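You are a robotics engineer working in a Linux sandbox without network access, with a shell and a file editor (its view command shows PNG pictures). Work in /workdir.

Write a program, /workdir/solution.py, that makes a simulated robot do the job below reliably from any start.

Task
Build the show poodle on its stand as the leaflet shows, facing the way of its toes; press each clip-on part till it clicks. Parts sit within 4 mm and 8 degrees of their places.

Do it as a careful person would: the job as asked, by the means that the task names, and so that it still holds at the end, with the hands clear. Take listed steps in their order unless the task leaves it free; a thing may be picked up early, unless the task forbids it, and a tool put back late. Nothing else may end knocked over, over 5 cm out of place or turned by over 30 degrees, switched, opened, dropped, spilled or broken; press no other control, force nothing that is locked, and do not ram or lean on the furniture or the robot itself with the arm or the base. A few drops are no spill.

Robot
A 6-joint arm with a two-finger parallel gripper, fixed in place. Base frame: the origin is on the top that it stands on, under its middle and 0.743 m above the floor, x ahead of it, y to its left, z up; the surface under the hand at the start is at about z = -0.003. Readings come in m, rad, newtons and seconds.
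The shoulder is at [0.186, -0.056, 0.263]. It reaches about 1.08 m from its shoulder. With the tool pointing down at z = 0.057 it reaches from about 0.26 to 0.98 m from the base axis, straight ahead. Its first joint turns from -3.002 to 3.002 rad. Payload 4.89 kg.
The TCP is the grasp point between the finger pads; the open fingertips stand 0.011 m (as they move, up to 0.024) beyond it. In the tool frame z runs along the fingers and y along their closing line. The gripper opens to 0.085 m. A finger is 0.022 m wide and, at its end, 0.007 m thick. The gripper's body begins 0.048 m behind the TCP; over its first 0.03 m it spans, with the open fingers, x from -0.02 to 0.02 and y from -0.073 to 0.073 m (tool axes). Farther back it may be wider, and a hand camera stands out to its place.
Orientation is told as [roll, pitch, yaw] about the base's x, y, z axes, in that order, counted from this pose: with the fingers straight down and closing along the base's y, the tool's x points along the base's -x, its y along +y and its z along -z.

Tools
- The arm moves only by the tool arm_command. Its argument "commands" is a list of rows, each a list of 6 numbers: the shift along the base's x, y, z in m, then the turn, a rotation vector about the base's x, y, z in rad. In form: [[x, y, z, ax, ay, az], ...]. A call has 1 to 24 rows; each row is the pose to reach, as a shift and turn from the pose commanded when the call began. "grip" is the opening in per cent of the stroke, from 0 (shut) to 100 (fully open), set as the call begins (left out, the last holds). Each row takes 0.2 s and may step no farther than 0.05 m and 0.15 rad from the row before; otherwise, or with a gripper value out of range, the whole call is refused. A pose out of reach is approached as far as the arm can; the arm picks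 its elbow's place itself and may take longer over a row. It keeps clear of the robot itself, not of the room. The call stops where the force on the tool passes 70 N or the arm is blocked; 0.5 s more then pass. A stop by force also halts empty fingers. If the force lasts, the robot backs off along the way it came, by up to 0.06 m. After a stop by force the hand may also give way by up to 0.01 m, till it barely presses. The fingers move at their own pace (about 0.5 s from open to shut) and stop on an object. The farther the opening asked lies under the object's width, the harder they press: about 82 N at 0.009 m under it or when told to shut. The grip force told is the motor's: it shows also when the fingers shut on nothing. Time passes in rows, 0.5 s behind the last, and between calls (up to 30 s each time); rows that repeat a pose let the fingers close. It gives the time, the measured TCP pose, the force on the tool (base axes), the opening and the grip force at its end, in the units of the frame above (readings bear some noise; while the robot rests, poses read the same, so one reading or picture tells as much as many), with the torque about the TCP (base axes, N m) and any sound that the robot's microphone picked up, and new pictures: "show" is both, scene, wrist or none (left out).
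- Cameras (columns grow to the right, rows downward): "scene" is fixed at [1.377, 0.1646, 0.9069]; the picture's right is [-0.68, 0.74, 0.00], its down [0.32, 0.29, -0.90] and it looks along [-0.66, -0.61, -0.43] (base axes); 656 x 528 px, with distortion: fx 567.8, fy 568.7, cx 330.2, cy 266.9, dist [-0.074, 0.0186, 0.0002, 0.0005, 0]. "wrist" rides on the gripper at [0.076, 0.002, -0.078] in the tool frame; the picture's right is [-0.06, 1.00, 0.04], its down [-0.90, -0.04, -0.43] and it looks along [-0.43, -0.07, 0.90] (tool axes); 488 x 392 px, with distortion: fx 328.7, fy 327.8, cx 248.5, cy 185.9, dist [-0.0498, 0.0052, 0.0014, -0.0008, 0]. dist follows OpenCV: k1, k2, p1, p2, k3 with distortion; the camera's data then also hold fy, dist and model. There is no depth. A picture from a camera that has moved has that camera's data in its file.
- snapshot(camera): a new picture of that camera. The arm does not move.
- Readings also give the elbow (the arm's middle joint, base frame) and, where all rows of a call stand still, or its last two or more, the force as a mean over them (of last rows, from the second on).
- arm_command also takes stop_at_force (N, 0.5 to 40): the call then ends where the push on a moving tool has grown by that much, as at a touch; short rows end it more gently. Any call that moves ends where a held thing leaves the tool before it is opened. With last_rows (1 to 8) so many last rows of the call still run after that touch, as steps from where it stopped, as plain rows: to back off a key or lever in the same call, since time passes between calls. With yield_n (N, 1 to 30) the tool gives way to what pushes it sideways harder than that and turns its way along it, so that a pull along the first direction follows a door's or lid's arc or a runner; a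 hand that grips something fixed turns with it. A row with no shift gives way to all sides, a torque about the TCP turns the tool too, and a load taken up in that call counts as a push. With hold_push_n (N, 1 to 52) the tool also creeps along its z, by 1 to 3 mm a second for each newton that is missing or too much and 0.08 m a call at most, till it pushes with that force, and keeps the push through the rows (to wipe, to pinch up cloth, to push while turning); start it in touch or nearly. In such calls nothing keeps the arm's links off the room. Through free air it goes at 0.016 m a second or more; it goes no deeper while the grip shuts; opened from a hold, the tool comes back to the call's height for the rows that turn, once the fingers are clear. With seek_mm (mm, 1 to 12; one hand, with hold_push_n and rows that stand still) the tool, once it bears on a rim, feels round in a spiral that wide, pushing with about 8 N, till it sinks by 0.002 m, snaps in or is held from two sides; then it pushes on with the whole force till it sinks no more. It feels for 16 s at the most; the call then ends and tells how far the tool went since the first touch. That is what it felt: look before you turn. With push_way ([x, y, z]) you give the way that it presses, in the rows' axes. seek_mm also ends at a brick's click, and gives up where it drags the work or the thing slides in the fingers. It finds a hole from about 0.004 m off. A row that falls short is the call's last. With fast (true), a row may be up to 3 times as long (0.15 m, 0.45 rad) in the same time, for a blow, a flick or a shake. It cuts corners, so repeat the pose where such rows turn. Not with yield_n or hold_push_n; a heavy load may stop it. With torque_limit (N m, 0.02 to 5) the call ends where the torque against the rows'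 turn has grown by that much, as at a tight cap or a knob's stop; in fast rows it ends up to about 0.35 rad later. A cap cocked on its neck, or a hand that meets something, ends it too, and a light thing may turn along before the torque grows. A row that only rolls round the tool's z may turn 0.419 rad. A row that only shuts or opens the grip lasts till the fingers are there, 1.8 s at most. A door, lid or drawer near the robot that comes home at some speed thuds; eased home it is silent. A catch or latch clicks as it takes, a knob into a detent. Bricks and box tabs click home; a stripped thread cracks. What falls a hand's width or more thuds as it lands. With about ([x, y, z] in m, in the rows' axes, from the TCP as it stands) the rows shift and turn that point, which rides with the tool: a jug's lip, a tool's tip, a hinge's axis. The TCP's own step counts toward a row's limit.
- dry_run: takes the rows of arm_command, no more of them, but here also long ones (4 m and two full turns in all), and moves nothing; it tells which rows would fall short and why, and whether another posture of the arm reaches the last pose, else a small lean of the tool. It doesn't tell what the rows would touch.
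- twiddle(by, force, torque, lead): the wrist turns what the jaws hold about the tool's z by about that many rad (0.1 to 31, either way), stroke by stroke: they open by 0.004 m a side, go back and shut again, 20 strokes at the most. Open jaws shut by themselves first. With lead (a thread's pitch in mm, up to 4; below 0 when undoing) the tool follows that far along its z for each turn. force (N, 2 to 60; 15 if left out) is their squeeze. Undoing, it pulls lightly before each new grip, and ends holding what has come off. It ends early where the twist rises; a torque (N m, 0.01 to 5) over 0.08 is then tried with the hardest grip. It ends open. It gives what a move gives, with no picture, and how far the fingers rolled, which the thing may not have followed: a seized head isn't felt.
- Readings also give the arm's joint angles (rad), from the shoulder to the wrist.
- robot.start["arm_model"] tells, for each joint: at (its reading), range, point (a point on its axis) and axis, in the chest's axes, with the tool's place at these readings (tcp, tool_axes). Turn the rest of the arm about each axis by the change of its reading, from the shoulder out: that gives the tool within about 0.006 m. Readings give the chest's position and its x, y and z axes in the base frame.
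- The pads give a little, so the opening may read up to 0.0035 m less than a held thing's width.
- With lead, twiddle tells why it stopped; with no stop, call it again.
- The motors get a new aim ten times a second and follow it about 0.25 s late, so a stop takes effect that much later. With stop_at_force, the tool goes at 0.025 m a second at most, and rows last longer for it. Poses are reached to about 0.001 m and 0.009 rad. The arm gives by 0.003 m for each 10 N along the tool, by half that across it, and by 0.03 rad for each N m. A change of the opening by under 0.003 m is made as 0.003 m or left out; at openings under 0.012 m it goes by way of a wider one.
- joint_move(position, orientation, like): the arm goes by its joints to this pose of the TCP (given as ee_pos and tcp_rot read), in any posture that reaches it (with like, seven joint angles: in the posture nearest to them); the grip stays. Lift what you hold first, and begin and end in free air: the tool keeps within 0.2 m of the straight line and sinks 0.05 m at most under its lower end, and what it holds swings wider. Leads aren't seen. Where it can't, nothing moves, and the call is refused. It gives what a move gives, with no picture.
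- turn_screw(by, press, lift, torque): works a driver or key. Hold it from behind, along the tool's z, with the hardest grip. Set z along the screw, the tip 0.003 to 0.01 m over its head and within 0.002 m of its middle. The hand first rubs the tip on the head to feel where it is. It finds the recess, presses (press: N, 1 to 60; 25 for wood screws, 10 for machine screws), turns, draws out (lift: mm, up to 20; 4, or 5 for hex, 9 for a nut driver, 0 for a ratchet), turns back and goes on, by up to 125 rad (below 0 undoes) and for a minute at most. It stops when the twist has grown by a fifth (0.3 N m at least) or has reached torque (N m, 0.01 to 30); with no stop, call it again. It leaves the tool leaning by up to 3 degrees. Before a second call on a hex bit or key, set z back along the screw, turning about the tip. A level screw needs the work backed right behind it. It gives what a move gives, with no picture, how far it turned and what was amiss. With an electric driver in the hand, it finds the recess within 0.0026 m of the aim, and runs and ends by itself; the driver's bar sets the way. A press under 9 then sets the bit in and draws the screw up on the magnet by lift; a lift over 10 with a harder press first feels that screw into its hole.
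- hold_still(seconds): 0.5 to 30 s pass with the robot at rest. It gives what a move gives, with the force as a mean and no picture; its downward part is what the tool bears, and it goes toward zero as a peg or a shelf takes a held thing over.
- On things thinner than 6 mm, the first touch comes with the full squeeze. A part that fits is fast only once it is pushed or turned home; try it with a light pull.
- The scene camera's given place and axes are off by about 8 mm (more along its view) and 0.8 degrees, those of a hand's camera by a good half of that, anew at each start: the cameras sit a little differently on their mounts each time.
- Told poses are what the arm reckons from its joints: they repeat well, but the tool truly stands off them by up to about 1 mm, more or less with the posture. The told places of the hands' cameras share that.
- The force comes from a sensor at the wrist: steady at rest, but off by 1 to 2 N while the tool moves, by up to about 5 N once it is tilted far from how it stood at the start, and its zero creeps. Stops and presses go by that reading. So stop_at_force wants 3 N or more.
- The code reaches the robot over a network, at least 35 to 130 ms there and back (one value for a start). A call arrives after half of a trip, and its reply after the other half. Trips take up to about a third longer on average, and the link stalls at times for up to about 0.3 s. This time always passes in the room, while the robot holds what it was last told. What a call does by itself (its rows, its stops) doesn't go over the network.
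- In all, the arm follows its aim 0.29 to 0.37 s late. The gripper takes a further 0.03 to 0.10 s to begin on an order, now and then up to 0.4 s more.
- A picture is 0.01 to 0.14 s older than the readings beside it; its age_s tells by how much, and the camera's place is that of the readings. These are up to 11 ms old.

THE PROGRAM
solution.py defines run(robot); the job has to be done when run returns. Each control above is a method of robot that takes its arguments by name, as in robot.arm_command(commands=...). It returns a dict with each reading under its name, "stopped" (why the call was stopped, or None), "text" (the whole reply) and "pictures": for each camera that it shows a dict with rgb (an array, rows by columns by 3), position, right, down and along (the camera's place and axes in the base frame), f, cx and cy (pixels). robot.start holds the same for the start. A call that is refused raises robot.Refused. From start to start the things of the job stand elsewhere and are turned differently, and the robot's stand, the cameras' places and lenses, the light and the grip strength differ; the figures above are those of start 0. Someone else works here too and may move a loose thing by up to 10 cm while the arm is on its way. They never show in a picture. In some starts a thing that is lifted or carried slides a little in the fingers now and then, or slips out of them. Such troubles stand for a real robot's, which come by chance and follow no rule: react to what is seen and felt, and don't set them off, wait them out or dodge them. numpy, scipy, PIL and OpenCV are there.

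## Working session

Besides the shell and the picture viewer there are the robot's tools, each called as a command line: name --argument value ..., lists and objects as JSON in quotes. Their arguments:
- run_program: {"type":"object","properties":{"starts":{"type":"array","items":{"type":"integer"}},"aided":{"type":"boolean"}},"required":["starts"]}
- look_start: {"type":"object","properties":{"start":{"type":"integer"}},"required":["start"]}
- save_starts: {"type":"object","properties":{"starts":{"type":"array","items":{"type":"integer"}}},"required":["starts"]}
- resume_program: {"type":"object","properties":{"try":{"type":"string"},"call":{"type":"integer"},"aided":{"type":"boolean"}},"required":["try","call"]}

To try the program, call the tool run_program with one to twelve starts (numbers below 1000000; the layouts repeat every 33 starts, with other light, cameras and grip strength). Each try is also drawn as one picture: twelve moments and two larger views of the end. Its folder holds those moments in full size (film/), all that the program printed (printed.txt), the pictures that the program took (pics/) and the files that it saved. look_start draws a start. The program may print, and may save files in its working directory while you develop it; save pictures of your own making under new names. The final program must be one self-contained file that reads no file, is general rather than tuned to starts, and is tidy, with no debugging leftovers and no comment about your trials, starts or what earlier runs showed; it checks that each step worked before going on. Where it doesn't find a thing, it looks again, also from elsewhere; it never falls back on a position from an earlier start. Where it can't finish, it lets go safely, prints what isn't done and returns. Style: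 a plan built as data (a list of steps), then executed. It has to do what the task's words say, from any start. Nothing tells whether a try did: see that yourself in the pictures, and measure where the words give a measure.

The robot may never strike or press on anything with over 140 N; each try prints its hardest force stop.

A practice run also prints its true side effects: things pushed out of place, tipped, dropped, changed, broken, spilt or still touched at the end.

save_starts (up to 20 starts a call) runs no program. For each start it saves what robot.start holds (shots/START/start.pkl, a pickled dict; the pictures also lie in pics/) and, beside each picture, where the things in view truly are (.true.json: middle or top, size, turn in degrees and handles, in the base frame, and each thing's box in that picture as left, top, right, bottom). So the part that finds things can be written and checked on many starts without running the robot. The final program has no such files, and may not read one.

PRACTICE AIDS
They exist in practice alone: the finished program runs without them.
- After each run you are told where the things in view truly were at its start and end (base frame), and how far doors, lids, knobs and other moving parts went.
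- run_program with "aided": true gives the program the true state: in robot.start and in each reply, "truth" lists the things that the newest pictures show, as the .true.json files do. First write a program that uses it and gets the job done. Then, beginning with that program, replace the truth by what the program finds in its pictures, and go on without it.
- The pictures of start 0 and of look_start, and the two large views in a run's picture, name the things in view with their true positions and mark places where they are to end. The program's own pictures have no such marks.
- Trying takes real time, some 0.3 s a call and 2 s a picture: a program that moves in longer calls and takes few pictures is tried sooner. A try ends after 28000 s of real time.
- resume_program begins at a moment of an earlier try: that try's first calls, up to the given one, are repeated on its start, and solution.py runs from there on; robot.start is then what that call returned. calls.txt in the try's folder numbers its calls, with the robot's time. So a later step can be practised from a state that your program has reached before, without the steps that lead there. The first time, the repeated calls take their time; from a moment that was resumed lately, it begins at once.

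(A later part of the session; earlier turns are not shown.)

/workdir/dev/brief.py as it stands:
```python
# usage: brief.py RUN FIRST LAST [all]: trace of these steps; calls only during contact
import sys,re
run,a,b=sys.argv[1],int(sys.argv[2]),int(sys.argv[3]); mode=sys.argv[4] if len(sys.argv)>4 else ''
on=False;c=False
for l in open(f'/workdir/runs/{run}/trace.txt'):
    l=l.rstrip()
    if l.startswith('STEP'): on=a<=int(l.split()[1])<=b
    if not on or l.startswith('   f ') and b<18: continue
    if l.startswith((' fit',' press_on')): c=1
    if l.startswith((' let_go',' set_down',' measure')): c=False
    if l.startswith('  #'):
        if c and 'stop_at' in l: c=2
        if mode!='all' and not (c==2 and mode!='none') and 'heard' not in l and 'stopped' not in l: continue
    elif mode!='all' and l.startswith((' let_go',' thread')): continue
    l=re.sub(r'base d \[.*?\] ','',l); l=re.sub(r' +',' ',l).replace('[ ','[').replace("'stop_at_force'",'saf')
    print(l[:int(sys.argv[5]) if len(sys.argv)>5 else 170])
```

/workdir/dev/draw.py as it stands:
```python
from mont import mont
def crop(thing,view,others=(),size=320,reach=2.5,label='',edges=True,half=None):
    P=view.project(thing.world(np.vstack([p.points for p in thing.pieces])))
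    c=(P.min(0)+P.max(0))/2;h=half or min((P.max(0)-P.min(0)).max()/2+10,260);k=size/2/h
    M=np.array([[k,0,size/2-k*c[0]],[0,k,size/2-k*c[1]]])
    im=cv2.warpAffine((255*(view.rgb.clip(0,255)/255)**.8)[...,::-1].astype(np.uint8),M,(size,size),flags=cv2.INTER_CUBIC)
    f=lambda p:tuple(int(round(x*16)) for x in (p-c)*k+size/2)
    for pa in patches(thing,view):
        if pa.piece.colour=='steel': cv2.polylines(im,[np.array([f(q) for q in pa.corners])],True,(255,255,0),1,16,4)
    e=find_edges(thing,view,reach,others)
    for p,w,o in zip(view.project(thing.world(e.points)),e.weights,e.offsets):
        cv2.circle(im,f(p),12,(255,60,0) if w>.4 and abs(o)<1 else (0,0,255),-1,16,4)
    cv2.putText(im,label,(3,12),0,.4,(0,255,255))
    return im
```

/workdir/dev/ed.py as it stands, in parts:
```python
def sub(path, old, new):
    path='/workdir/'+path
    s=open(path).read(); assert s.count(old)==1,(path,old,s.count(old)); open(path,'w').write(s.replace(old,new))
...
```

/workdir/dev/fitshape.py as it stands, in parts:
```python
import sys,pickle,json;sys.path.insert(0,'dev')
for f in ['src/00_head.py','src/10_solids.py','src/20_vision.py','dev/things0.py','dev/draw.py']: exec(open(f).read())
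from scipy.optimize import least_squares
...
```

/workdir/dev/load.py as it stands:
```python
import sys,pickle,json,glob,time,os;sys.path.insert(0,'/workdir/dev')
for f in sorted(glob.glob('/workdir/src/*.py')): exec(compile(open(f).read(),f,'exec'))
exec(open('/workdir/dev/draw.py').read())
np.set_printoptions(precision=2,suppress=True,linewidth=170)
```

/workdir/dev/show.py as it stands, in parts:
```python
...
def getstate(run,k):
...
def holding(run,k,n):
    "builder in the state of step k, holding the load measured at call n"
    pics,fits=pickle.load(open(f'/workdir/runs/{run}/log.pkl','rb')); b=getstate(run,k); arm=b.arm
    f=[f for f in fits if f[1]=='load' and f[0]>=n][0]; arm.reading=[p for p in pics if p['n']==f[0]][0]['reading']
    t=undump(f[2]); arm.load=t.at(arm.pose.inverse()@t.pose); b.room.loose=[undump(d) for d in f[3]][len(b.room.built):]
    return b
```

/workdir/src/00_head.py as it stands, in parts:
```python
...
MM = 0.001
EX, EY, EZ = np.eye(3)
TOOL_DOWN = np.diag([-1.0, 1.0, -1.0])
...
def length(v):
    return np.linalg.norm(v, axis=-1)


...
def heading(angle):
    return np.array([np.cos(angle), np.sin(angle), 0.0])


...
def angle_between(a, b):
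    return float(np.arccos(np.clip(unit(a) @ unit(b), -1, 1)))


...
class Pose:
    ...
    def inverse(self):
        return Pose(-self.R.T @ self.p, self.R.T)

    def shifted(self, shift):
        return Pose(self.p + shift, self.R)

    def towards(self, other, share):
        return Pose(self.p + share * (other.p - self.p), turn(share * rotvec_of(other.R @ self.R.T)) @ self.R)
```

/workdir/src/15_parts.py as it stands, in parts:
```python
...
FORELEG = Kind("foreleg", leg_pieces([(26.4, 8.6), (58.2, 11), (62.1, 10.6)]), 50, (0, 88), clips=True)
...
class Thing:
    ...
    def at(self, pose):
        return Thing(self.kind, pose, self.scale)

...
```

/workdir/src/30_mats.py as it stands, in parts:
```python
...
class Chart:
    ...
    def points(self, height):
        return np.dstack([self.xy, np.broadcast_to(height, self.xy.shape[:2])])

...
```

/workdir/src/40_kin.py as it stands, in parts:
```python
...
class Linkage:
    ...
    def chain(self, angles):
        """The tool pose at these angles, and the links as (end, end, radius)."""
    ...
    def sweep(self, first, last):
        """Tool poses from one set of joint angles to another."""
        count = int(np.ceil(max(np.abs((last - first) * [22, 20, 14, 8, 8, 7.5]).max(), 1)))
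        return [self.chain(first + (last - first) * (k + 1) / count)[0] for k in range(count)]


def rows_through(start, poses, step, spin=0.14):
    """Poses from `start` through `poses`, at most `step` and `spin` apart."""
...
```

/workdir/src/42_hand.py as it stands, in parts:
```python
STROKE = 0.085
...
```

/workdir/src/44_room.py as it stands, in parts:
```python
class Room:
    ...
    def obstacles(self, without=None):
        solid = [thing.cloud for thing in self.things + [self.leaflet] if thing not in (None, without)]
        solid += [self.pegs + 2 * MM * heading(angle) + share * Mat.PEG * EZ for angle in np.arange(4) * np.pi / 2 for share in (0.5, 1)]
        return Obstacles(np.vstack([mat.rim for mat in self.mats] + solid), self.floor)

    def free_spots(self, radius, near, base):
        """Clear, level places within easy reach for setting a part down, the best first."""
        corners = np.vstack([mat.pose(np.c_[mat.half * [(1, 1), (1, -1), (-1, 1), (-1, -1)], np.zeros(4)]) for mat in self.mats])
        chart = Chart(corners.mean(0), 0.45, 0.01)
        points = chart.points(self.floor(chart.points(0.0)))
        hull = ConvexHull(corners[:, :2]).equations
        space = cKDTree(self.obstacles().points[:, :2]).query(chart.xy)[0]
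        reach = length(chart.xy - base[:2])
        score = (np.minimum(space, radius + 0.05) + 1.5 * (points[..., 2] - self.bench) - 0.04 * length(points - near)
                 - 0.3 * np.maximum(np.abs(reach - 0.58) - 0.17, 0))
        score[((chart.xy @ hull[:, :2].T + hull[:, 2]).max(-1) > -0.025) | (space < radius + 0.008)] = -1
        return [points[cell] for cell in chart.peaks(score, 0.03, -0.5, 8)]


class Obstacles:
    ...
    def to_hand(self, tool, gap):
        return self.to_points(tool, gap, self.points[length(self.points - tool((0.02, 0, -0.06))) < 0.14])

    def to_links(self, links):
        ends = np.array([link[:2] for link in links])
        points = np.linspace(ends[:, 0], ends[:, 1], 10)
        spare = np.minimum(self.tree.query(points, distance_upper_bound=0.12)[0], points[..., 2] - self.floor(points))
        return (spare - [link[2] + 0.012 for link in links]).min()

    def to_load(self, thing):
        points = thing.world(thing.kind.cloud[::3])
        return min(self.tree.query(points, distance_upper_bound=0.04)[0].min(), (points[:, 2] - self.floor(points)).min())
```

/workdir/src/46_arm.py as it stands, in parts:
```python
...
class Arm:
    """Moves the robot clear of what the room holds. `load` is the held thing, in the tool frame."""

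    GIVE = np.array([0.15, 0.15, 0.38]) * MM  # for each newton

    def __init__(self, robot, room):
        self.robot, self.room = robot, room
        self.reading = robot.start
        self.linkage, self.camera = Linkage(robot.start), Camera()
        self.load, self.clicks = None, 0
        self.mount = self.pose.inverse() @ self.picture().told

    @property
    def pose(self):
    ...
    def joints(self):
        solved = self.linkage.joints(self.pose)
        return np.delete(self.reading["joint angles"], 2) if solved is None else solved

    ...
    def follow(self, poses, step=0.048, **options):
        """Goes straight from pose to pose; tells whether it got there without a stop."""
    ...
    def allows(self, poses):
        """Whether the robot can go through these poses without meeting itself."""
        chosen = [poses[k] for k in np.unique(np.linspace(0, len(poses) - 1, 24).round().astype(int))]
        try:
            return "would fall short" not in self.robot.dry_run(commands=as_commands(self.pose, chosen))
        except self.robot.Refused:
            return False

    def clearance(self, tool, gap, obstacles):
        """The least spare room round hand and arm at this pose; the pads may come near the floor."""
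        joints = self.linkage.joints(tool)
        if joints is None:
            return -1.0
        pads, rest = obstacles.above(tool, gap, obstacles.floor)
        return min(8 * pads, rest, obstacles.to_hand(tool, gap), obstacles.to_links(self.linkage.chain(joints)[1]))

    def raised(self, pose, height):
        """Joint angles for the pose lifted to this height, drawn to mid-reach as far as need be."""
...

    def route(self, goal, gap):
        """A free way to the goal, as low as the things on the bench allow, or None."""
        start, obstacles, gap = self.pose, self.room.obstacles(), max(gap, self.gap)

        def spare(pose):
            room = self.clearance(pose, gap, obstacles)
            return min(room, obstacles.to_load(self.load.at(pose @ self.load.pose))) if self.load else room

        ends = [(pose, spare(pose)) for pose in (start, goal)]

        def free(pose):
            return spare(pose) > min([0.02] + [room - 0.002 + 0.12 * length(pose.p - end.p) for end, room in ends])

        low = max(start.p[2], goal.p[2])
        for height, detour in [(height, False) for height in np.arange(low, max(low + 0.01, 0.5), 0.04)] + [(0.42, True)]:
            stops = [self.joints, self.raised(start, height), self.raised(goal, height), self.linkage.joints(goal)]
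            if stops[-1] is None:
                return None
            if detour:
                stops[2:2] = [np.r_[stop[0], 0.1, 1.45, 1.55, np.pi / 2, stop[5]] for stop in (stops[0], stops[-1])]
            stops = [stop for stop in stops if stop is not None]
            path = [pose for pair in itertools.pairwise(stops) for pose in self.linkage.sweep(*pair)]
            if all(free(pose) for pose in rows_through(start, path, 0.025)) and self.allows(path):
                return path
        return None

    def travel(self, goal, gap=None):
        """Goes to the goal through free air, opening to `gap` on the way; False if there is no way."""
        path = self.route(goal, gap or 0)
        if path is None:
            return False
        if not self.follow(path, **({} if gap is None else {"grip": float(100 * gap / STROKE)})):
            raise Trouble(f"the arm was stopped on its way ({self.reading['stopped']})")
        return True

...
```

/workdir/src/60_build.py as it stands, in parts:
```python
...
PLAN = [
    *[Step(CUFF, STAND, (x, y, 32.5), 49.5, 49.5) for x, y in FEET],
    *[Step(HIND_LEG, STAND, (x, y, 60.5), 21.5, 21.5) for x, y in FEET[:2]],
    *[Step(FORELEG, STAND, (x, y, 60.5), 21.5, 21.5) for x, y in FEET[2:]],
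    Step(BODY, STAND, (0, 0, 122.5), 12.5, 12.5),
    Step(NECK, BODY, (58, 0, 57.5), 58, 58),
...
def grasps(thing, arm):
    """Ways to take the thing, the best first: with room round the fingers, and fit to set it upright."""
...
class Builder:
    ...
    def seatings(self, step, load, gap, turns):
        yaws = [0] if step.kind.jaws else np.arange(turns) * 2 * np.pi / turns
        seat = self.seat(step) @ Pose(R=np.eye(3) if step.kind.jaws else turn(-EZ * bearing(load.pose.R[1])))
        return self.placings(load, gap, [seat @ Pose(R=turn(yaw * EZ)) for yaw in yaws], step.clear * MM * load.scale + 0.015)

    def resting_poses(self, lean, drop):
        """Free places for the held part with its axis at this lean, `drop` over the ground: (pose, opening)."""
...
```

```bash
cd /workdir && cat > /tmp/t.py <<'E'
__name__='x'; exec(open('/workdir/dev/show.py').read())
import time
b=getstate('018_start4',6); arm=b.arm; room=b.room
t=min((t for t in room.loose if t.kind is FORELEG), key=lambda t: length(t.centre-[.372,-.657,.006]))
t0=time.time(); G=grasps(t,arm); print('grasps',len(G),time.time()-t0)
g=min(G,key=lambda g: length(g.tool.p-[.3823,-.6771,.0234])*100+abs(np.degrees(angle_between(g.tool.R[:,2],-t.axis))-56)/10-g.merit*.01)
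print(g.merit,g.tool.p,g.stages)
arm.reading=dict(arm.reading); arm.reading['ee_pos']=list(g.tool.p+[0,0,.036]); arm.reading['tcp_rot']=list(Rotation.from_matrix(g.tool.R@TOOL_DOWN.T).as_euler('xyz')); arm.reading['finger_gap']=.0218
arm.load=t.at(g.tool.inverse()@t.pose); room.loose.remove(t)
print(arm.joints, arm.linkage.limits)
t0=time.time(); P=list(b.resting_poses(0,0)); print(len(P),time.time()-t0)
for pose,o in P[:4]:
    above = pose.shifted(0.025 * EZ) @ arm.load.pose.inverse()
    t0=time.time(); r=arm.route(above,0); print(pose.p, r is not None, time.time()-t0)
ob=room.obstacles(); print(arm.clearance(arm.pose,.0218,ob), ob.to_load(arm.held), ob.to_hand(arm.pose,.0218), ob.to_links(arm.linkage.chain(arm.joints)[1]))
for h in np.arange(.06,.5,.02):
    j=arm.raised(arm.pose,h); p=arm.linkage.chain(j)[0]; print(round(h,2),p.p, round(arm.clearance(p,.0218,ob),4), round(ob.to_hand(p,.0218),4),round(ob.to_links(arm.linkage.chain(j)[1]),4), round(ob.to_load(arm.load.at(p@arm.load.pose)),4))
E
python3 /tmp/t.py
```

```text
grasps 41 2.2964582443237305
-1.318457566615777 [ 0.38 -0.68  0.02] 1
[-1.28  1.21  0.6   1.28  1.66  2.99] [[-2.91  2.91]
 [-1.6   1.89]
 [ 0.25  2.8 ]
 [-1.09  4.7 ]
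 [ 0.3   2.84]
 [-2.99  2.99]]
22 0.7046663761138916
[ 0.58 -0.55  0.  ] False 0.14534711837768555
[ 0.58 -0.55  0.  ] False 0.1529712677001953
[ 0.62 -0.41 -0.  ] False 0.1235053539276123
[ 0.62 -0.41 -0.  ] False 0.14611220359802246
0.028130960874697117 0.00693938219441813 0.028130960874697117 0.02881440874382335
0.06 [ 0.38 -0.68  0.06] 0.0281 0.0281 0.029 0.0069
0.08 [ 0.38 -0.68  0.08] 0.0298 0.0298 0.0326 0.007
0.1 [ 0.38 -0.68  0.1 ] 0.0273 0.0273 0.0358 0.0069
0.12 [ 0.38 -0.68  0.12] 0.0275 0.0275 0.0384 0.0076
0.14 [ 0.38 -0.68  0.14] 0.028 0.028 0.0405 0.0069
0.16 [ 0.38 -0.68  0.16] 0.0275 0.0275 0.042 0.0066
0.18 [ 0.38 -0.68  0.18] 0.029 0.029 0.0425 0.0068
0.2 [ 0.38 -0.68  0.2 ] 0.0315 0.0315 0.042 0.0073
0.22 [ 0.38 -0.68  0.22] 0.0341 0.0341 0.0397 0.0082
0.24 [ 0.37 -0.64  0.24] 0.0101 0.0101 0.1936 0.0021
0.26 [ 0.37 -0.64  0.26] 0.0116 0.0116 0.1936 0.0067
0.28 [ 0.37 -0.64  0.28] 0.0148 0.0148 0.1936 0.0161
0.3 [ 0.37 -0.64  0.3 ] 0.025 0.025 0.1936 0.026
0.32 [ 0.37 -0.64  0.32] 0.0422 0.0422 0.1936 0.0394
0.34 [ 0.35 -0.61  0.34] 0.04 0.04 0.1936 0.3178
0.36 [ 0.35 -0.61  0.36] 0.1936 0.992 0.1936 0.3378
0.38 [ 0.35 -0.61  0.38] 0.1936 0.992 0.1936 0.3578
0.4 [ 0.35 -0.61  0.4 ] 0.1936 0.992 0.1936 0.3778
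0.42 [ 0.33 -0.58  0.42] 0.1936 0.992 0.1936 0.3978
0.44 [ 0.33 -0.58  0.44] 0.1936 0.992 0.1936 0.4178
0.46 [ 0.33 -0.58  0.46] 0.1936 0.992 0.1936 0.4378
0.48 [ 0.32 -0.54  0.48] 0.1936 0.992 0.1936 0.4578
```

```bash
cd /workdir && python3 dev/brief.py 018_start2 12 12 '' 130 | head -32; python3 dev/brief.py 018_start7 12 12 '' 130 | head -30; ls runs | tail -22; grep -l "STEP 12" runs/*/trace.txt
```

```text
STEP 12 head call 667 t 1154 cpu 217
 measure head [502.5 -119.9 27.5] moved [-0.3 -0.1 0. ] tilt 1 err [-1.5 0.1 0.5] truetilt 0 like 0.94 views 2
 grasp w48.2 o64.2 m5.2 tilt1 slant0 0
 gap 47.6/58 True
 load d [-0.6 0.2 0.3] rot [0.1 1.3 -0.5] slant 1.2 agree 0.88 err [-1.1 1. 0.9] truetilt 0
 fit
 load d [-0.1 0. 0.1] rot [-0.1 0.3 -0. ] slant 1.5 agree 0.87 err [-0.2 -0.3 0.4] truetilt 1
 model d [-1.2 0. 0. ] yaw 0.14 agree 0.89 True err [-0.2 0. 2. ] truetilt 0
 home [638.7 -399.9 258.1]
 load d [0. -0. 0.3] rot [0.1 -0.2 -0.1] slant 1.4 agree 0.85 err [-0.1 -1.2 0.1] truetilt 1
 model d [-0.1 -0. 0. ] yaw 0.04 agree 0.89 True err [-0.3 -0. 2. ] truetilt 0
 home [638.6 -399.9 258.3]
 #695 t1210 7 [0.1 0.8 -8.8] {saf: 6} -> [638.7 -399.7 271. ] F [0.7, -0.9, 2.8] gap 47.6/58
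 #696 t1211 2 [-0. -0.1 1. ] -> [638.7 -399.7 271. ] F [0.4, -1.0, 2.8] gap 47.6/58
 #697 t1212 2 [-0.1 -0.1 1. ] -> [638.1 -399.3 271.1] F [0.9, -0.6, 0.4] gap 47.6/58
 #698 t1214 5 [0. 0. -10.8] {saf: 12} -> [638.7 -400.3 270.5] F [-0.1, -0.2, 3.0] gap 47.6/58 {'stopped': 'row 5:force'}
 #699 t1215 2 [-0.2 0. 1.1] -> [638.6 -400.2 270.8] F [0.2, 0.1, 1.1] gap 47.6/57
 #700 t1216 5 [0. 0. -10.5] {saf: 12} -> [639.1 -400.7 270.3] F [-0.4, -0.1, 3.2] gap 47.6/57 {'stopped': 'row 5:force'}
 #701 t1218 2 [-0.2 0.1 1.1] -> [639. -400.6 270.6] F [-0.1, 0.1, 1.2] gap 47.6/57
 #702 t1219 5 [0. 0. -10.3] {saf: 12} -> [639.7 -401.1 270.4] F [-0.5, 0.7, 2.9] gap 47.6/58 {'stopped': 'row 5:force'}
 #703 t1220 2 [-0.2 0.2 1. ] -> [639.6 -401. 270.6] F [-0.1, 0.3, 1.1] gap 47.6/58
 #704 t1222 5 [0. 0. -10.3] {saf: 12} -> [640. -401.4 270.4] F [0.2, 0.3, 2.6] gap 47.6/58 {'stopped': 'row 5:force'}
 #705 t1224 5 [0. 0. 19.7] -> [639.9 -401.4 288.7] F [0.6, -0.6, -0.8] gap 47.6/58
 #706 pic align
 load d [0.2 0.1 -0. ] rot [-0.1 -0.2 -0.1] slant 1.2 agree 0.86 err [0.4 -1.3 0.3] truetilt 1
 model d [0.3 -0.1 0. ] yaw -0.06 agree 0.87 True err [0. -0.1 2. ] truetilt 0
 home [638.7 -399.9 258.2]
 #707 t1225 2 [-1.2 1.5 -8.7] -> [638.6 -400.1 280. ] F [0.2, -0.8, 0.0] gap 47.6/57
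 #708 t1226 2 [0.1 0.2 0. ] -> [638.8 -399.9 280.1] F [0.2, -0.5, 0.4] gap 47.6/58
 #709 t1227 2 [-0.1 -0. -0.1] -> [638.5 -400.1 279.9] F [0.2, -0.6, -0.2] gap 47.6/57
 #710 pic align
 load d [-0. -0.2 -0.1] rot [0.2 0.1 -0. ] slant 1.3 agree 0.86 err [0.1 -0.8 -0.2] truetilt 1
STEP 12 head call 781 t 1394 cpu 295
 measure head [500.4 -290.3 29.7] moved [0.3 0.2 0.3] tilt 0 err [-1.6 -0.3 0.7] truetilt 0 like 0.94 views 2
 grasp w47.3 o63.3 m4.4 tilt0 slant0 0
 gap 46.8/41 True
 load d [-0.7 0.5 0.5] rot [-0.2 1. 0.3] slant 1.1 agree 0.88 err [-1.2 -0.7 0.2] truetilt 0
 fit
 load d [-0.6 -0. 0.2] rot [0.1 -0.2 -0. ] slant 0.9 agree 0.81 err [-0.3 0.1 0.1] truetilt 1
 model d [0.2 0.6 0. ] yaw 0.07 agree 0.91 True err [-0.9 -0.2 1.8] truetilt 0
 home [444.7 -467.7 256.8]
 load d [-0.1 -0.2 0.3] rot [0.1 0.2 0.1] slant 1.2 agree 0.84 err [-0.4 0.3 0.3] truetilt 1
 model d [0.1 -0.1 0. ] yaw 0.03 agree 0.90 True err [-0.7 -0.2 1.8] truetilt 0
 home [444.7 -467.5 257.1]
 #806 t1437 7 [-0.1 -0.1 -8.6] {saf: 6} -> [444.8 -467.4 268.8] F [-1.0, -0.3, 2.8] gap 46.8/41
 #807 t1438 2 [0. 0. 1.2] -> [444.6 -467.6 269.3] F [-1.3, -0.3, 0.2] gap 46.8/40
 #808 t1440 5 [0. 0. -10.2] {saf: 12} -> [444.9 -468. 262.7] F [-1.8, 0.6, 8.9] gap 46.8/42
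 #809 t1441 2 [-0.1 0.2 3.5] -> [444.4 -467.3 262.7] F [-0.3, -1.0, 0.9] gap 46.8/40
 #810 t1442 3 [0. 0. -3.6] {saf: 12} -> [444.6 -467.8 262.5] F [-0.4, -0.9, 6.4] gap 46.8/42
 #811 t1443 2 [0.1 -0. 2.6] -> [444.6 -467.7 262.6] F [-0.6, -1.1, 3.0] gap 46.8/41
 #812 t1444 2 [0.1 -0.1 1.3] -> [444.7 -467.7 262.6] F [-1.1, -0.6, 0.4] gap 46.8/41
 #813 t1446 3 [0. 0. -3.5] {saf: 12} -> [444.8 -467.9 262.5] F [-1.7, 0.6, 6.9] gap 46.8/41
 #814 t1447 2 [-0.1 0.2 2.8] -> [444.6 -467.7 262.6] F [-0.8, -0.9, 0.5] gap 46.8/40
 #815 t1448 3 [0. 0. -3.5] {saf: 12} -> [444.5 -467.8 262.5] F [-0.7, -0.6, 8.5] gap 46.8/41
 #816 t1450 7 [0. 0. 26.2] -> [444.7 -467.3 284.6] F [-1.2, -0.1, -2.5] gap 46.8/40
 #817 pic align
 load d [0.2 0.1 0.1] rot [0.1 -0.4 0.1] slant 0.8 agree 0.80 err [-0.5 0. -0.2] truetilt 2
 model d [-0.3 -0.2 0. ] yaw -0.01 agree 0.74 True err [-1. -0.4 1.8] truetilt 0
 home [444.7 -467.7 257.2]
 #818 t1452 2 [0. -0.4 -5.9] -> [444.9 -467.5 278.7] F [-1.2, -0.7, -2.1] gap 46.8/41
 #819 t1453 2 [-0.2 -0.2 -0. ] -> [445. -467.4 278.9] F [-1.2, -0.3, -2.1] gap 46.8/40
 #820 t1454 2 [-0.3 -0.3 -0.2] -> [444. -468.3 278.9] F [-1.9, -0.6, -1.3] gap 46.8/41
006_start0
007_start2
007_start25
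007_start28
007_start4
007_start7
007_start9
008_start0
009_start0
009_start1
010_start0
011_start0
012_start0
013_start0
014_start0
015_start0
016_start0
017_start0
018_start1
018_start2
018_start4
018_start7
runs/011_start0/trace.txt
runs/017_start0/trace.txt
runs/018_start1/trace.txt
runs/018_start2/trace.txt
runs/018_start7/trace.txtException ignored on flushing sys.stdout:
BrokenPipeError: [Errno 32] Broken pipe
```

```bash
cd /workdir && python3 dev/brief.py 011_start0 12 12 '' 130 | tail -n +12 | head -24; python3 dev/brief.py 018_start2 12 12 '' 110 | grep -E "saf|TROU|stopped" | tail -n +6 | head -30;  python3 dev/brief.py 018_start2 4 4 '' 120 | tail -18
```

```text
 #911 t1445 9 [-0.5 -0.7 -11.3] {saf: 6} -> [289.6 -550.6 253.5] F [-0.7, -0.2, 0.9] gap 40.8/64
 #912 t1447 3 [0. 0. -4.8] {saf: 12} -> [289.8 -550.8 250.1] F [-0.7, 0.1, 4.8] gap 40.8/64
 #913 t1448 2 [-0.1 0.1 2.1] -> [289.8 -550.7 250. ] F [-0.8, -0.3, 0.7] gap 40.8/64
 #914 t1449 2 [-0.1 0.1 -2.7] -> [289.9 -550.8 250. ] F [-0.6, 0.4, 4.7] gap 40.8/64
 #915 t1450 2 [-0. 0.2 -2.7] -> [289.8 -550.9 246.4] F [-0.8, 0.3, 3.5] gap 40.8/64 {'heard': 'snap'}
 #916 t1451 2 [-0.1 0.2 1.6] -> [289.3 -550.5 246.4] F [-1.2, -0.4, -0.1] gap 40.8/64
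 #714 t1233 7 [0. 0.4 -8.9] {saf: 6} -> [638.4 -399.5 270.5] F [0.5, -0.8, 3.4] gap 47.6/57
 #716 t1236 5 [0. 0. -10.6] {saf: 12} -> [638.6 -399.5 270.2] F [0.3, -0.5, 3.4] gap 47.6/57 {'stopped': 'row 
 #718 t1239 5 [0. 0. -10.4] {saf: 12} -> [639.1 -400. 270.4] F [-0.3, -0.5, 2.6] gap 47.6/58 {'stopped': 'row 
 #720 t1241 5 [0. 0. -10.6] {saf: 12} -> [639.3 -400.3 270.3] F [-0.4, -0.4, 2.6] gap 47.6/57 {'stopped': 'row
 #722 t1244 5 [0. 0. -10.5] {saf: 12} -> [639.5 -400.4 270.3] F [-0.1, -0.2, 2.5] gap 47.6/57 {'stopped': 'row
 #728 t1251 7 [0. 0.3 -8.8] {saf: 6} -> [639. -399.5 270.8] F [-0.2, -0.3, 4.1] gap 47.6/57
 #730 t1254 5 [0. 0. -10.7] {saf: 12} -> [639. -399.6 270.5] F [-0.3, -0.2, 3.6] gap 47.6/58 {'stopped': 'row 
 #732 t1256 5 [0. 0. -10.5] {saf: 12} -> [639. -400. 270.4] F [-0.3, -0.2, 2.8] gap 47.6/58 {'stopped': 'row 5
 #734 t1259 5 [0. 0. -10.4] {saf: 12} -> [639.4 -400.6 270.3] F [-0.6, 0.0, 2.4] gap 47.6/57 {'stopped': 'row 
 #735 t1260 5 [0. 0. -10.] {saf: 12} -> [639.7 -400.9 270.3] F [0.2, -0.1, 3.0] gap 47.6/58 {'stopped': 'row 5
 TROUBLE it would not go onto its pin
 #742 t1278 7 [-0.1 -0.1 -5.4] {saf: 3} -> [531.6 -1.8 33.9] F [0.3, -0.7, 1.0] gap 47.6/57 {'stopped': 'row 7
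 #770 t1322 7 [0.1 0.1 -8.8] {saf: 6} -> [637.4 -400.4 271.6] F [0.3, -0.1, 4.2] gap 47.6/58
 #773 t1326 5 [0. 0. -11.1] {saf: 12} -> [637.8 -400.7 271.3] F [0.1, -0.5, 2.7] gap 47.6/58 {'stopped': 'row 
 #774 t1328 5 [0. 0. -10.5] {saf: 12} -> [638. -400.6 268.3] F [-0.8, -0.4, -2.5] gap 47.6/57 {'stopped': 'row
 #776 t1330 4 [0. 0. -7.3] {saf: 12} -> [638.2 -400.5 265.9] F [-1.3, 1.7, 8.5] gap 47.6/57
 #779 t1334 3 [0. 0. -5.1] {saf: 12} -> [638.2 -400.5 265.9] F [-1.3, 1.3, 10.2] gap 47.6/57
 #799 t1379 21 [66.6 225.7 -213.8] -> [552.6 -19.5 137.5] F [0.4, -1.3, 5.9] gap 47.6/58 {'stopped': 'stopped 
 TROUBLE the arm was stopped on its way (stopped in row 21: the force on the tool passed its limit at 74 N (th
 #800 t1380 21 [0. 0. -103.1] {saf: 5} -> [552.6 -19.5 137.5] F [-0.1, -1.2, 1.0] gap 47.6/57 {'stopped': 'row
 grasp w34.8 o50.8 m7.9 tilt0 slant0 0
 gap 34.3/58 True
 load d [-0.8 0.4 0.4] rot [0. 0.9 -0. ] slant 0.6 agree 0.96 err [0.8 0.1 -0.2] truetilt 0
 fit
 load d [-0. 0.1 0.2] rot [0. 0.2 0. ] slant 0.7 agree 0.88 err [0.9 -0.2 0.1] truetilt 1
 model d [-0.2 -0.3 0. ] yaw -0.09 agree 0.95 True err [-0. -0.7 2. ] truetilt 0
 home [558.7 -307.1 122.8]
 load d [0.2 -0.1 0.1] rot [0. 0.1 0. ] slant 0.8 agree 0.87 err [0.7 -0.5 -0.8] truetilt 1
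 model d [-0.3 0.3 -0. ] yaw -0.01 agree 0.96 True err [-0.3 -0.4 2. ] truetilt 0
 home [558.6 -306.9 122.9]
 #285 t503 7 [-0.7 -0.1 -8.5] {saf: 6} -> [558.8 -306.8 140. ] F [0.9, -1.1, 0.3] gap 34.3/58
 #286 t505 7 [0. 0. -15.1] {saf: 12} -> [558.6 -306.8 125.2] F [2.2, -1.1, 0.2] gap 34.3/58
 #287 t506 2 [0.3 -0.1 -2.7] -> [558.7 -307.2 123.7] F [-0.3, -0.7, 4.4] gap 34.3/58
 #288 t507 2 [-0.1 -0.1 -2.7] -> [559. -307.6 123.6] F [-0.9, -0.2, 9.7] gap 34.3/58
 #289 t508 2 [-0.1 -0. -2.7] -> [559.1 -307.5 122.6] F [-0.8, 1.3, 15.1] gap 34.3/59 {'heard': 'snap'}
 #290 t509 2 [-0.1 0.2 5.8] -> [559. -307.5 122.6] F [2.8, -1.8, 0.8] gap 34.3/58
 #291 t510 2 [0.4 -0.3 0.3] -> [559.1 -307.5 122.6] F [0.3, -0.7, 1.0] gap 34.3/58
 seated hind leg d [0.3 0.2 0.2] rot [0.1 0.1 -2.5] err [0.3 0.5 0. ] truetilt 0
```

```bash
cd /workdir && python3 dev/brief.py 018_start1 5 7 none 150 | grep -vE "^ (home|model|load)"; for s in 1 2 4 7; do grep -h "^  gap" runs/018_start$s/trace.txt | awk '{printf "%s ", $2}'; echo; done
```

```text
STEP 5 hind leg call 293 t 504 cpu 127
 measure hind leg [180.8 -737.6 8.4] moved [0.2 -0.1 -0.5] tilt 81 err [-1.2 0.4 1.4] truetilt 81 like 0.95 views 2
 grasp w31.2 o41.2 m-8.9 tilt27 slant106 2
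 gap 30.4/63 True
 fit
 set_down
 #314 t551 7 [0.1 -0.1 -5.8] {saf: 3} -> [446.2 -641.9 28.9] F [0.5, 0.3, 1.2] gap 30.4/63 {'stopped': 'row 6:force'}
 measure hind leg [448.9 -642.1 7.9] moved [-0.3 -0.3 0.1] tilt 82 err [-1.1 -0.1 0.9] truetilt 82 like 0.97 views 2
 grasp w31.2 o47.2 m-0.6 tilt25 slant57 1
 gap 30.4/65 True
 fit
 set_down
 #340 t598 7 [0.2 0.6 -5.8] {saf: 3} -> [440.7 -636.9 50.8] F [1.3, 1.1, 1.4] gap 30.4/66 {'stopped': 'row 7:force'}
 measure hind leg [429.4 -641.7 29.9] moved [0.2 0.1 -0.2] tilt 0 err [-0.6 -0.7 0.9] truetilt 0 like 0.99 views 2
 grasp w31.2 o47.2 m8.0 tilt0 slant0 0
 gap 30.4/74 True
 fit
 set_down
 measure hind leg [429.1 -642. 29.6] moved [-0.4 0.3 -0.1] tilt 0 err [-0.9 -0. 0.6] truetilt 0 like 0.99 views 2
 grasp w31.3 o47.3 m7.9 tilt0 slant0 0
 gap 30.8/63 True
 fit
 set_down
 measure hind leg [429.7 -642.3 29.7] moved [-0. -0.7 1.1] tilt 0 err [-0.3 -0.3 0.7] truetilt 0 like 0.99 views 2
 grasp w31.3 o47.3 m8.0 tilt0 slant0 0
 gap 30.4/63 True
 fit
 set_down
 measure hind leg [428.8 -642. 30. ] moved [-0.4 0.1 0.5] tilt 0 err [-0.2 0. 1. ] truetilt 0 like 0.99 views 2
 grasp w31.2 o47.2 m7.9 tilt0 slant0 0
 gap 30.8/72 True
 fit
 #441 t807 2 [-0. -0.1 -2.7] -> [420.9 -488.2 114.3] F [-0.1, 2.2, 8.5] gap 30.8/73 {'heard': 'snap'}
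 seated hind leg d [-0.1 0. 0.1] rot [0.1 -0.1 0.4] err [-0. 0.3 1. ] truetilt 0
STEP 6 foreleg call 450 t 818 cpu 238
 measure foreleg [235.7 -680.9 4.1] moved [0.2 -0.2 -0.7] tilt 87 err [-1.3 0.1 0.1] truetilt 87 like 0.95 views 2
 grasp w70.3 o85.0 m-10.9 tilt20 slant90 2
 gap 69.9/73 True
 fit
 set_down
 #470 t851 7 [-0. -0.4 -5.9] {saf: 3} -> [446.6 -640.2 17.4] F [0.6, 1.5, 2.1] gap 69.9/73 {'stopped': 'row 7:force'}
 measure foreleg [452.1 -643.2 4.2] moved [3.1 -0.7 0.6] tilt 87 err [-0.9 -0.2 0.2] truetilt 87 like 0.98 views 2
 grasp w20.5 o36.5 m-1.8 tilt12 slant75 1
 gap 20.3/56 True
 fit
 set_down
 measure foreleg [437.9 -642.8 29.8] moved [-1.2 -0.5 0.4] tilt 0 err [-1.1 -0.8 0.8] truetilt 0 like 0.99 views 2
 grasp w20.6 o36.6 m7.9 tilt0 slant0 0
 gap 20.3/63 True
 fit
 #532 t955 2 [-0.1 0.6 -2.7] -> [329.2 -546.3 113.7] F [-1.4, 3.1, 46.8] gap 20.3/65 {'heard': 'snap'}
 seated foreleg d [0. 0.2 -0. ] rot [-0.2 -0.1 1.6] err [-0.6 -0.1 0.9] truetilt 0
STEP 7 foreleg call 544 t 970 cpu 269
 measure foreleg [309.7 -660.4 9. ] moved [0.5 -0.1 -0.6] tilt 101 err [-0.3 -0.4 1. ] truetilt 101 like 0.94 views 2
 grasp w70.3 o85.0 m-11.5 tilt16 slant90 2
 gap 69.5/70 True
 fit
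 set_down
 measure foreleg [448.1 -642.2 3.9] moved [-0.2 -0.3 0.4] tilt 87 err [-0.9 -0.2 -0.1] truetilt 87 like 0.97 views 2
 grasp w20.5 o36.5 m-4.2 tilt23 slant67 1
 gap 20.3/68 True
 fit
 set_down
 measure foreleg [428.1 -641.6 29.6] moved [-0.8 -0. 0.3] tilt 0 err [-0.9 0.4 0.6] truetilt 0 like 0.99 views 2
 grasp w20.5 o36.5 m7.9 tilt0 slant0 0
 gap 19.9/61 True
 fit
 set_down
 measure foreleg [429.6 -641.9 29.8] moved [0.4 -0. 0.5] tilt 0 err [-0.4 0.1 0.8] truetilt 0 like 0.97 views 2
 grasp w20.6 o36.6 m8.0 tilt0 slant0 0
 gap 20.3/55 True
 fit
 #654 t1179 2 [-0.1 0.5 -2.7] -> [319.6 -512.2 113.4] F [0.6, 4.0, 46.6] gap 20.3/56 {'heard': 'snap'}
 seated foreleg d [-0.6 1.5 -0.2] rot [0. 0.1 -3.9] err [-0.5 -0. 0.8] truetilt 0
25.6/40 25.6/44 26.0/38 25.6/36 31.2/66 30.8/73 30.4/63 30.4/65 30.4/74 30.8/63 30.4/63 30.8/72 69.9/73 20.3/56 20.3/63 69.5/70 20.3/68 19.9/61 20.3/55 48.5/66 20.3/69 46.4/18 31.2/72 42.8/66 
28.3/24 28.9/28 29.1/34 28.3/24 34.3/50 34.3/58 34.3/59 34.1/58 22.4/53 22.4/49 22.4/51 22.4/59 53.3/59 22.4/58 52.5/11 34.3/61 47.6/58 47.6/59 
28.8/12 30.1/13 28.8/11 29.1/13 29.1/11 32.3/20 32.3/18 32.3/17 32.3/19 32.6/19 21.8/19 
28.3/26 29.3/29 29.3/31 30.0/44 34.0/44 33.6/39 33.1/40 33.6/38 22.1/44 22.3/43 22.1/38 22.3/40 22.1/41 22.1/38 53.2/47 22.3/46 51.6/15 33.1/42 46.8/41 
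```

```bash
cd /workdir && python3 dev/brief.py 018_start1 5 5 all 150 | grep -B2 -A6 "^ fit" | sed -n 20,42p; cat > /tmp/t.py <<'E'
__name__='x'; exec(open('/workdir/dev/show.py').read())
import time
b=holding('018_start1',5,355); arm=b.arm; room=b.room; step=PLAN[5]
S=b.seatings(step,arm.load,arm.gap,36); print(len(S))
ob=room.obstacles()
for pose,o in S[:8]:
    g=pose.shifted((step.clear*MM*room.scale+.015)*EZ)@arm.load.pose.inverse()
    print(arm.linkage.joints(g), arm.route(g,0) is not None)
for h in np.arange(g.p[2],.5,.03):
    j=arm.raised(g,h); p=arm.linkage.chain(j)[0]; print(round(h,2),p.p, round(arm.clearance(p,arm.gap,ob),4), round(ob.to_hand(p,arm.gap),4),round(ob.to_links(arm.linkage.chain(j)[1]),4), round(ob.to_load(arm.load.at(p@arm.load.pose)),4))
E
python3 /tmp/t.py
```

```text
--
 #358 pic pick
 load d [-0.2 0.2 0.2] rot [-0.3 0.7 -0. ] slant 0.7 agree 0.97 err [-0.3 -0.1 0.8] truetilt 0
 fit
 set_down
 #360 t645 5 [-0.9 0.3 -11. ] -> [428.2 -640.6 81.7] F [0.6, 0.5, 0.2] gap 30.4/75
 #361 pic set_down
 load d [-0.1 -0.1 0.2] rot [-0. 0.3 -0. ] slant 1.0 agree 0.97 err [-0.2 -0.6 0.3] truetilt 0
 home [428.3 -640.8 57.1]
 #362 t648 7 [0.1 -0.2 -20.6] {saf: 5} -> [428.3 -640.6 60.7] F [-0.4, 0.8, 1.2] gap 30.4/74
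--
 #380 pic pick
 load d [-1.3 0.2 0.5] rot [0.3 0.5 -0. ] slant 0.7 agree 0.91 err [-0.2 0.8 -0.7] truetilt 0
 fit
 set_down
 #382 t695 4 [0.3 -1.9 -10.5] -> [428.6 -643.3 82.5] F [-0.5, 0.8, 0.7] gap 30.8/64
 #383 pic set_down
 load d [0.3 -0.1 0.3] rot [0.1 -0.2 0. ] slant 0.5 agree 0.95 err [-0.4 0.8 -0.8] truetilt 0
 home [429.1 -643. 58. ]
 #384 t697 7 [0.5 0.3 -20.5] {saf: 5} -> [429.1 -643.5 62.2] F [-0.6, 0.4, 0.8] gap 30.8/63
--
 #405 pic pick
 load d [-0.1 0.1 0.1] rot [-0.3 0.9 -0. ] slant 0.6 agree 0.90 err [-0.3 -0.6 0.5] truetilt 0
13
[-1.15  0.46  1.81  2.28  1.58  0.17] False
[-1.15  0.46  1.81  2.28  1.58 -0.01] False
[-1.15  0.46  1.81  2.28  1.58  0.34] False
[-1.16  0.47  1.79  2.25  1.56 -2.98] False
[-1.15  0.46  1.81  2.28  1.58  0.52] False
[-1.15  0.46  1.81  2.29  1.58 -0.19] False
[-1.16  0.47  1.79  2.25  1.56 -2.81] False
[-1.16  0.46  1.81  2.29  1.57 -0.36] False
0.15 [ 0.42 -0.49  0.15] 0.0142 0.0142 0.1943 0.0105
0.18 [ 0.42 -0.49  0.18] 0.0328 0.0328 0.1943 0.0147
0.21 [ 0.42 -0.49  0.21] 0.1888 0.992 0.1943 0.0351
0.24 [ 0.42 -0.49  0.24] 0.1943 0.992 0.1943 0.1682
0.27 [ 0.42 -0.49  0.27] 0.1943 0.992 0.1943 0.1982
0.3 [ 0.42 -0.49  0.3 ] 0.1943 0.992 0.1943 0.2282
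0.33 [ 0.42 -0.49  0.33] 0.1943 0.992 0.1943 0.2582
0.36 [ 0.42 -0.49  0.36] 0.1943 0.992 0.1943 0.2882
0.39 [ 0.42 -0.49  0.39] 0.1943 0.992 0.1943 0.3182
0.42 [ 0.42 -0.49  0.42] 0.1943 0.992 0.1943 0.3482
0.45 [ 0.42 -0.49  0.45] 0.1943 0.992 0.1943 0.3782
0.48 [ 0.42 -0.49  0.48] 0.1943 0.992 0.1943 0.4082
```

```bash
cd /workdir && cat dev/ed.py && cat > /tmp/e.py <<'E'
exec(open('/workdir/dev/ed.py').read())
s=open('src/46_arm.py').read()
a=s.index('    def route(self'); b=s.index('    def travel(self')
s=s[:a]+'''    def ascent(self, pose, heights, free):
        """A free way up from the pose through as many of the heights as can be; it steps aside where it must."""
        path = [pose]
        for height in heights:
            options = (self.raised(path[-1].shifted(aside), height) for aside in self.SIDESTEPS)
            options = (self.linkage.chain(joints)[0] for joints in options if joints is not None)
            higher = next((option for option in options if free([path[-1], option])), None)
            if higher is None:
                break
            path.append(higher)
        return path[1:]

    def route(self, goal, gap):
        """A free way to the goal, as low as the things on the bench allow, or None."""
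        start, obstacles, gap = self.pose, self.room.obstacles(), max(gap, self.gap)
        if self.linkage.joints(goal) is None:
            return None

        def spare(pose):
            room = self.clearance(pose, gap, obstacles)
            return min(room, obstacles.to_load(self.load.at(pose @ self.load.pose))) if self.load else room

        ends = [(pose, spare(pose)) for pose in (start, goal)]

        def free(poses):
            return all(spare(pose) > min([0.02] + [room - 0.002 + 0.12 * length(pose.p - end.p) for end, room in ends])
                       for pose in rows_through(poses[0], poses[1:], 0.025))

        low, high = sorted((start.p[2], goal.p[2]))
        heights = high + 0.035 * np.arange(np.ceil((low - high) / 0.035), max((0.52 - high) / 0.035, 1))
        up, down = (self.ascent(pose, heights, free) for pose in (start, goal))
        levels = [level for level in range(min(len(up), len(down))) if heights[level] >= high]
        for level, detour in [(level, False) for level in levels] + [(level, True) for level in levels[-3:]]:
            stops = [self.linkage.joints(pose) for pose in (up[level], down[level])]
            if detour:
                stops[1:1] = [np.r_[stop[0], 0.1, 1.45, 1.55, np.pi / 2, stop[5]] for stop in stops]
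            across = [up[level]] + [pose for pair in itertools.pairwise(stops) for pose in self.linkage.sweep(*pair)]
            path = up[:level] + across + down[:level][::-1] + [goal]
            path = [pose for before, pose in zip([start] + path, path) if not pose.matches(before)] or [goal]
            if free(across) and self.allows(path):
                return path
        return None

'''+s[b:]
s=s.replace('''  # for each newton
''','''  # for each newton
    SIDESTEPS = [np.zeros(3)] + [0.025 * heading(angle) for angle in np.arange(8) * np.pi / 4]
''')
s=s.replace('''        self.load, self.clicks = None, 0
''','''        self.load, self.clicks, self.stride = None, 0, 0.048
''')
s=s.replace('''        if not self.follow(path, **({} if gap is None else {"grip": float(100 * gap / STROKE)})):
''','''        if not self.follow(path, self.stride, **({} if gap is None else {"grip": float(100 * gap / STROKE)})):
            self.stride = 0.015
''')
open('src/46_arm.py','w').write(s)
sub('src/00_head.py','''    def towards(self''','''    def matches(self, other):
        return length(self.p - other.p) < 1e-5 and np.abs(self.R - other.R).max() < 1e-5

    def towards(self''')
sub('src/44_room.py','''        space = cKDTree(self.obstacles().points[:, :2]).query(chart.xy)[0]
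''','''        solid = self.obstacles().points
        space, elbowroom = (cKDTree(solid[solid[:, 2] > self.bench + low, :2]).query(chart.xy)[0] for low in (0, 0.07))
''')
sub('src/44_room.py','''                 - 0.3 * np.maximum(np.abs(reach - 0.58) - 0.17, 0))''','''                 - 0.3 * np.maximum(np.abs(reach - 0.58) - 0.17, 0) - 0.2 * np.maximum(0.14 - elbowroom, 0))''')
E
python3 /tmp/e.py; cat dev/load.py; cat > /tmp/t2.py <<'E'
exec(open('/tmp/t.py').read().split('for h in')[0])
t0=time.time(); P=arm.route(g,0); print(time.time()-t0); 
for p in P: print(p.p*1e3)
E
python3 /tmp/t2.py
```

```text
def sub(path, old, new):
    path='/workdir/'+path
    s=open(path).read(); assert s.count(old)==1,(path,old,s.count(old)); open(path,'w').write(s.replace(old,new))
def between(path, first, last, new):
    "replace from `first` up to (not including) `last`"
    path='/workdir/'+path
    s=open(path).read(); assert s.count(first)==1,(path,first,s.count(first)); a=s.index(first); b=s.index(last,a+1) if last else len(s); open(path,'w').write(s[:a]+new+s[b:])
import sys,pickle,json,glob,time,os;sys.path.insert(0,'/workdir/dev')
for f in sorted(glob.glob('/workdir/src/*.py')): exec(compile(open(f).read(),f,'exec'))
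exec(open('/workdir/dev/draw.py').read())
np.set_printoptions(precision=2,suppress=True,linewidth=170)
13
[-1.15  0.46  1.81  2.28  1.58  0.17] True
[-1.15  0.46  1.81  2.28  1.58 -0.01] True
[-1.15  0.46  1.81  2.28  1.58  0.34] True
[-1.16  0.47  1.79  2.25  1.56 -2.98] True
[-1.15  0.46  1.81  2.28  1.58  0.52] True
[-1.15  0.46  1.81  2.29  1.58 -0.19] True
[-1.16  0.47  1.79  2.25  1.56 -2.81] True
[-1.16  0.46  1.81  2.29  1.57 -0.36] True
0.1311354637145996
[ 429.2  -641.3   114.28]
[ 429.2  -641.3   149.28]
[ 429.2  -641.3   184.28]
[ 429.2  -641.3   219.28]
[ 429.8  -620.74  220.91]
[ 429.78 -599.61  222.02]
[ 429.12 -577.96  222.59]
[ 427.82 -555.82  222.61]
[ 425.87 -533.24  222.07]
[ 423.28 -510.26  220.96]
[ 420.03 -486.91  219.28]
[ 420.03 -486.91  184.28]
[ 420.03 -486.91  149.28]
```

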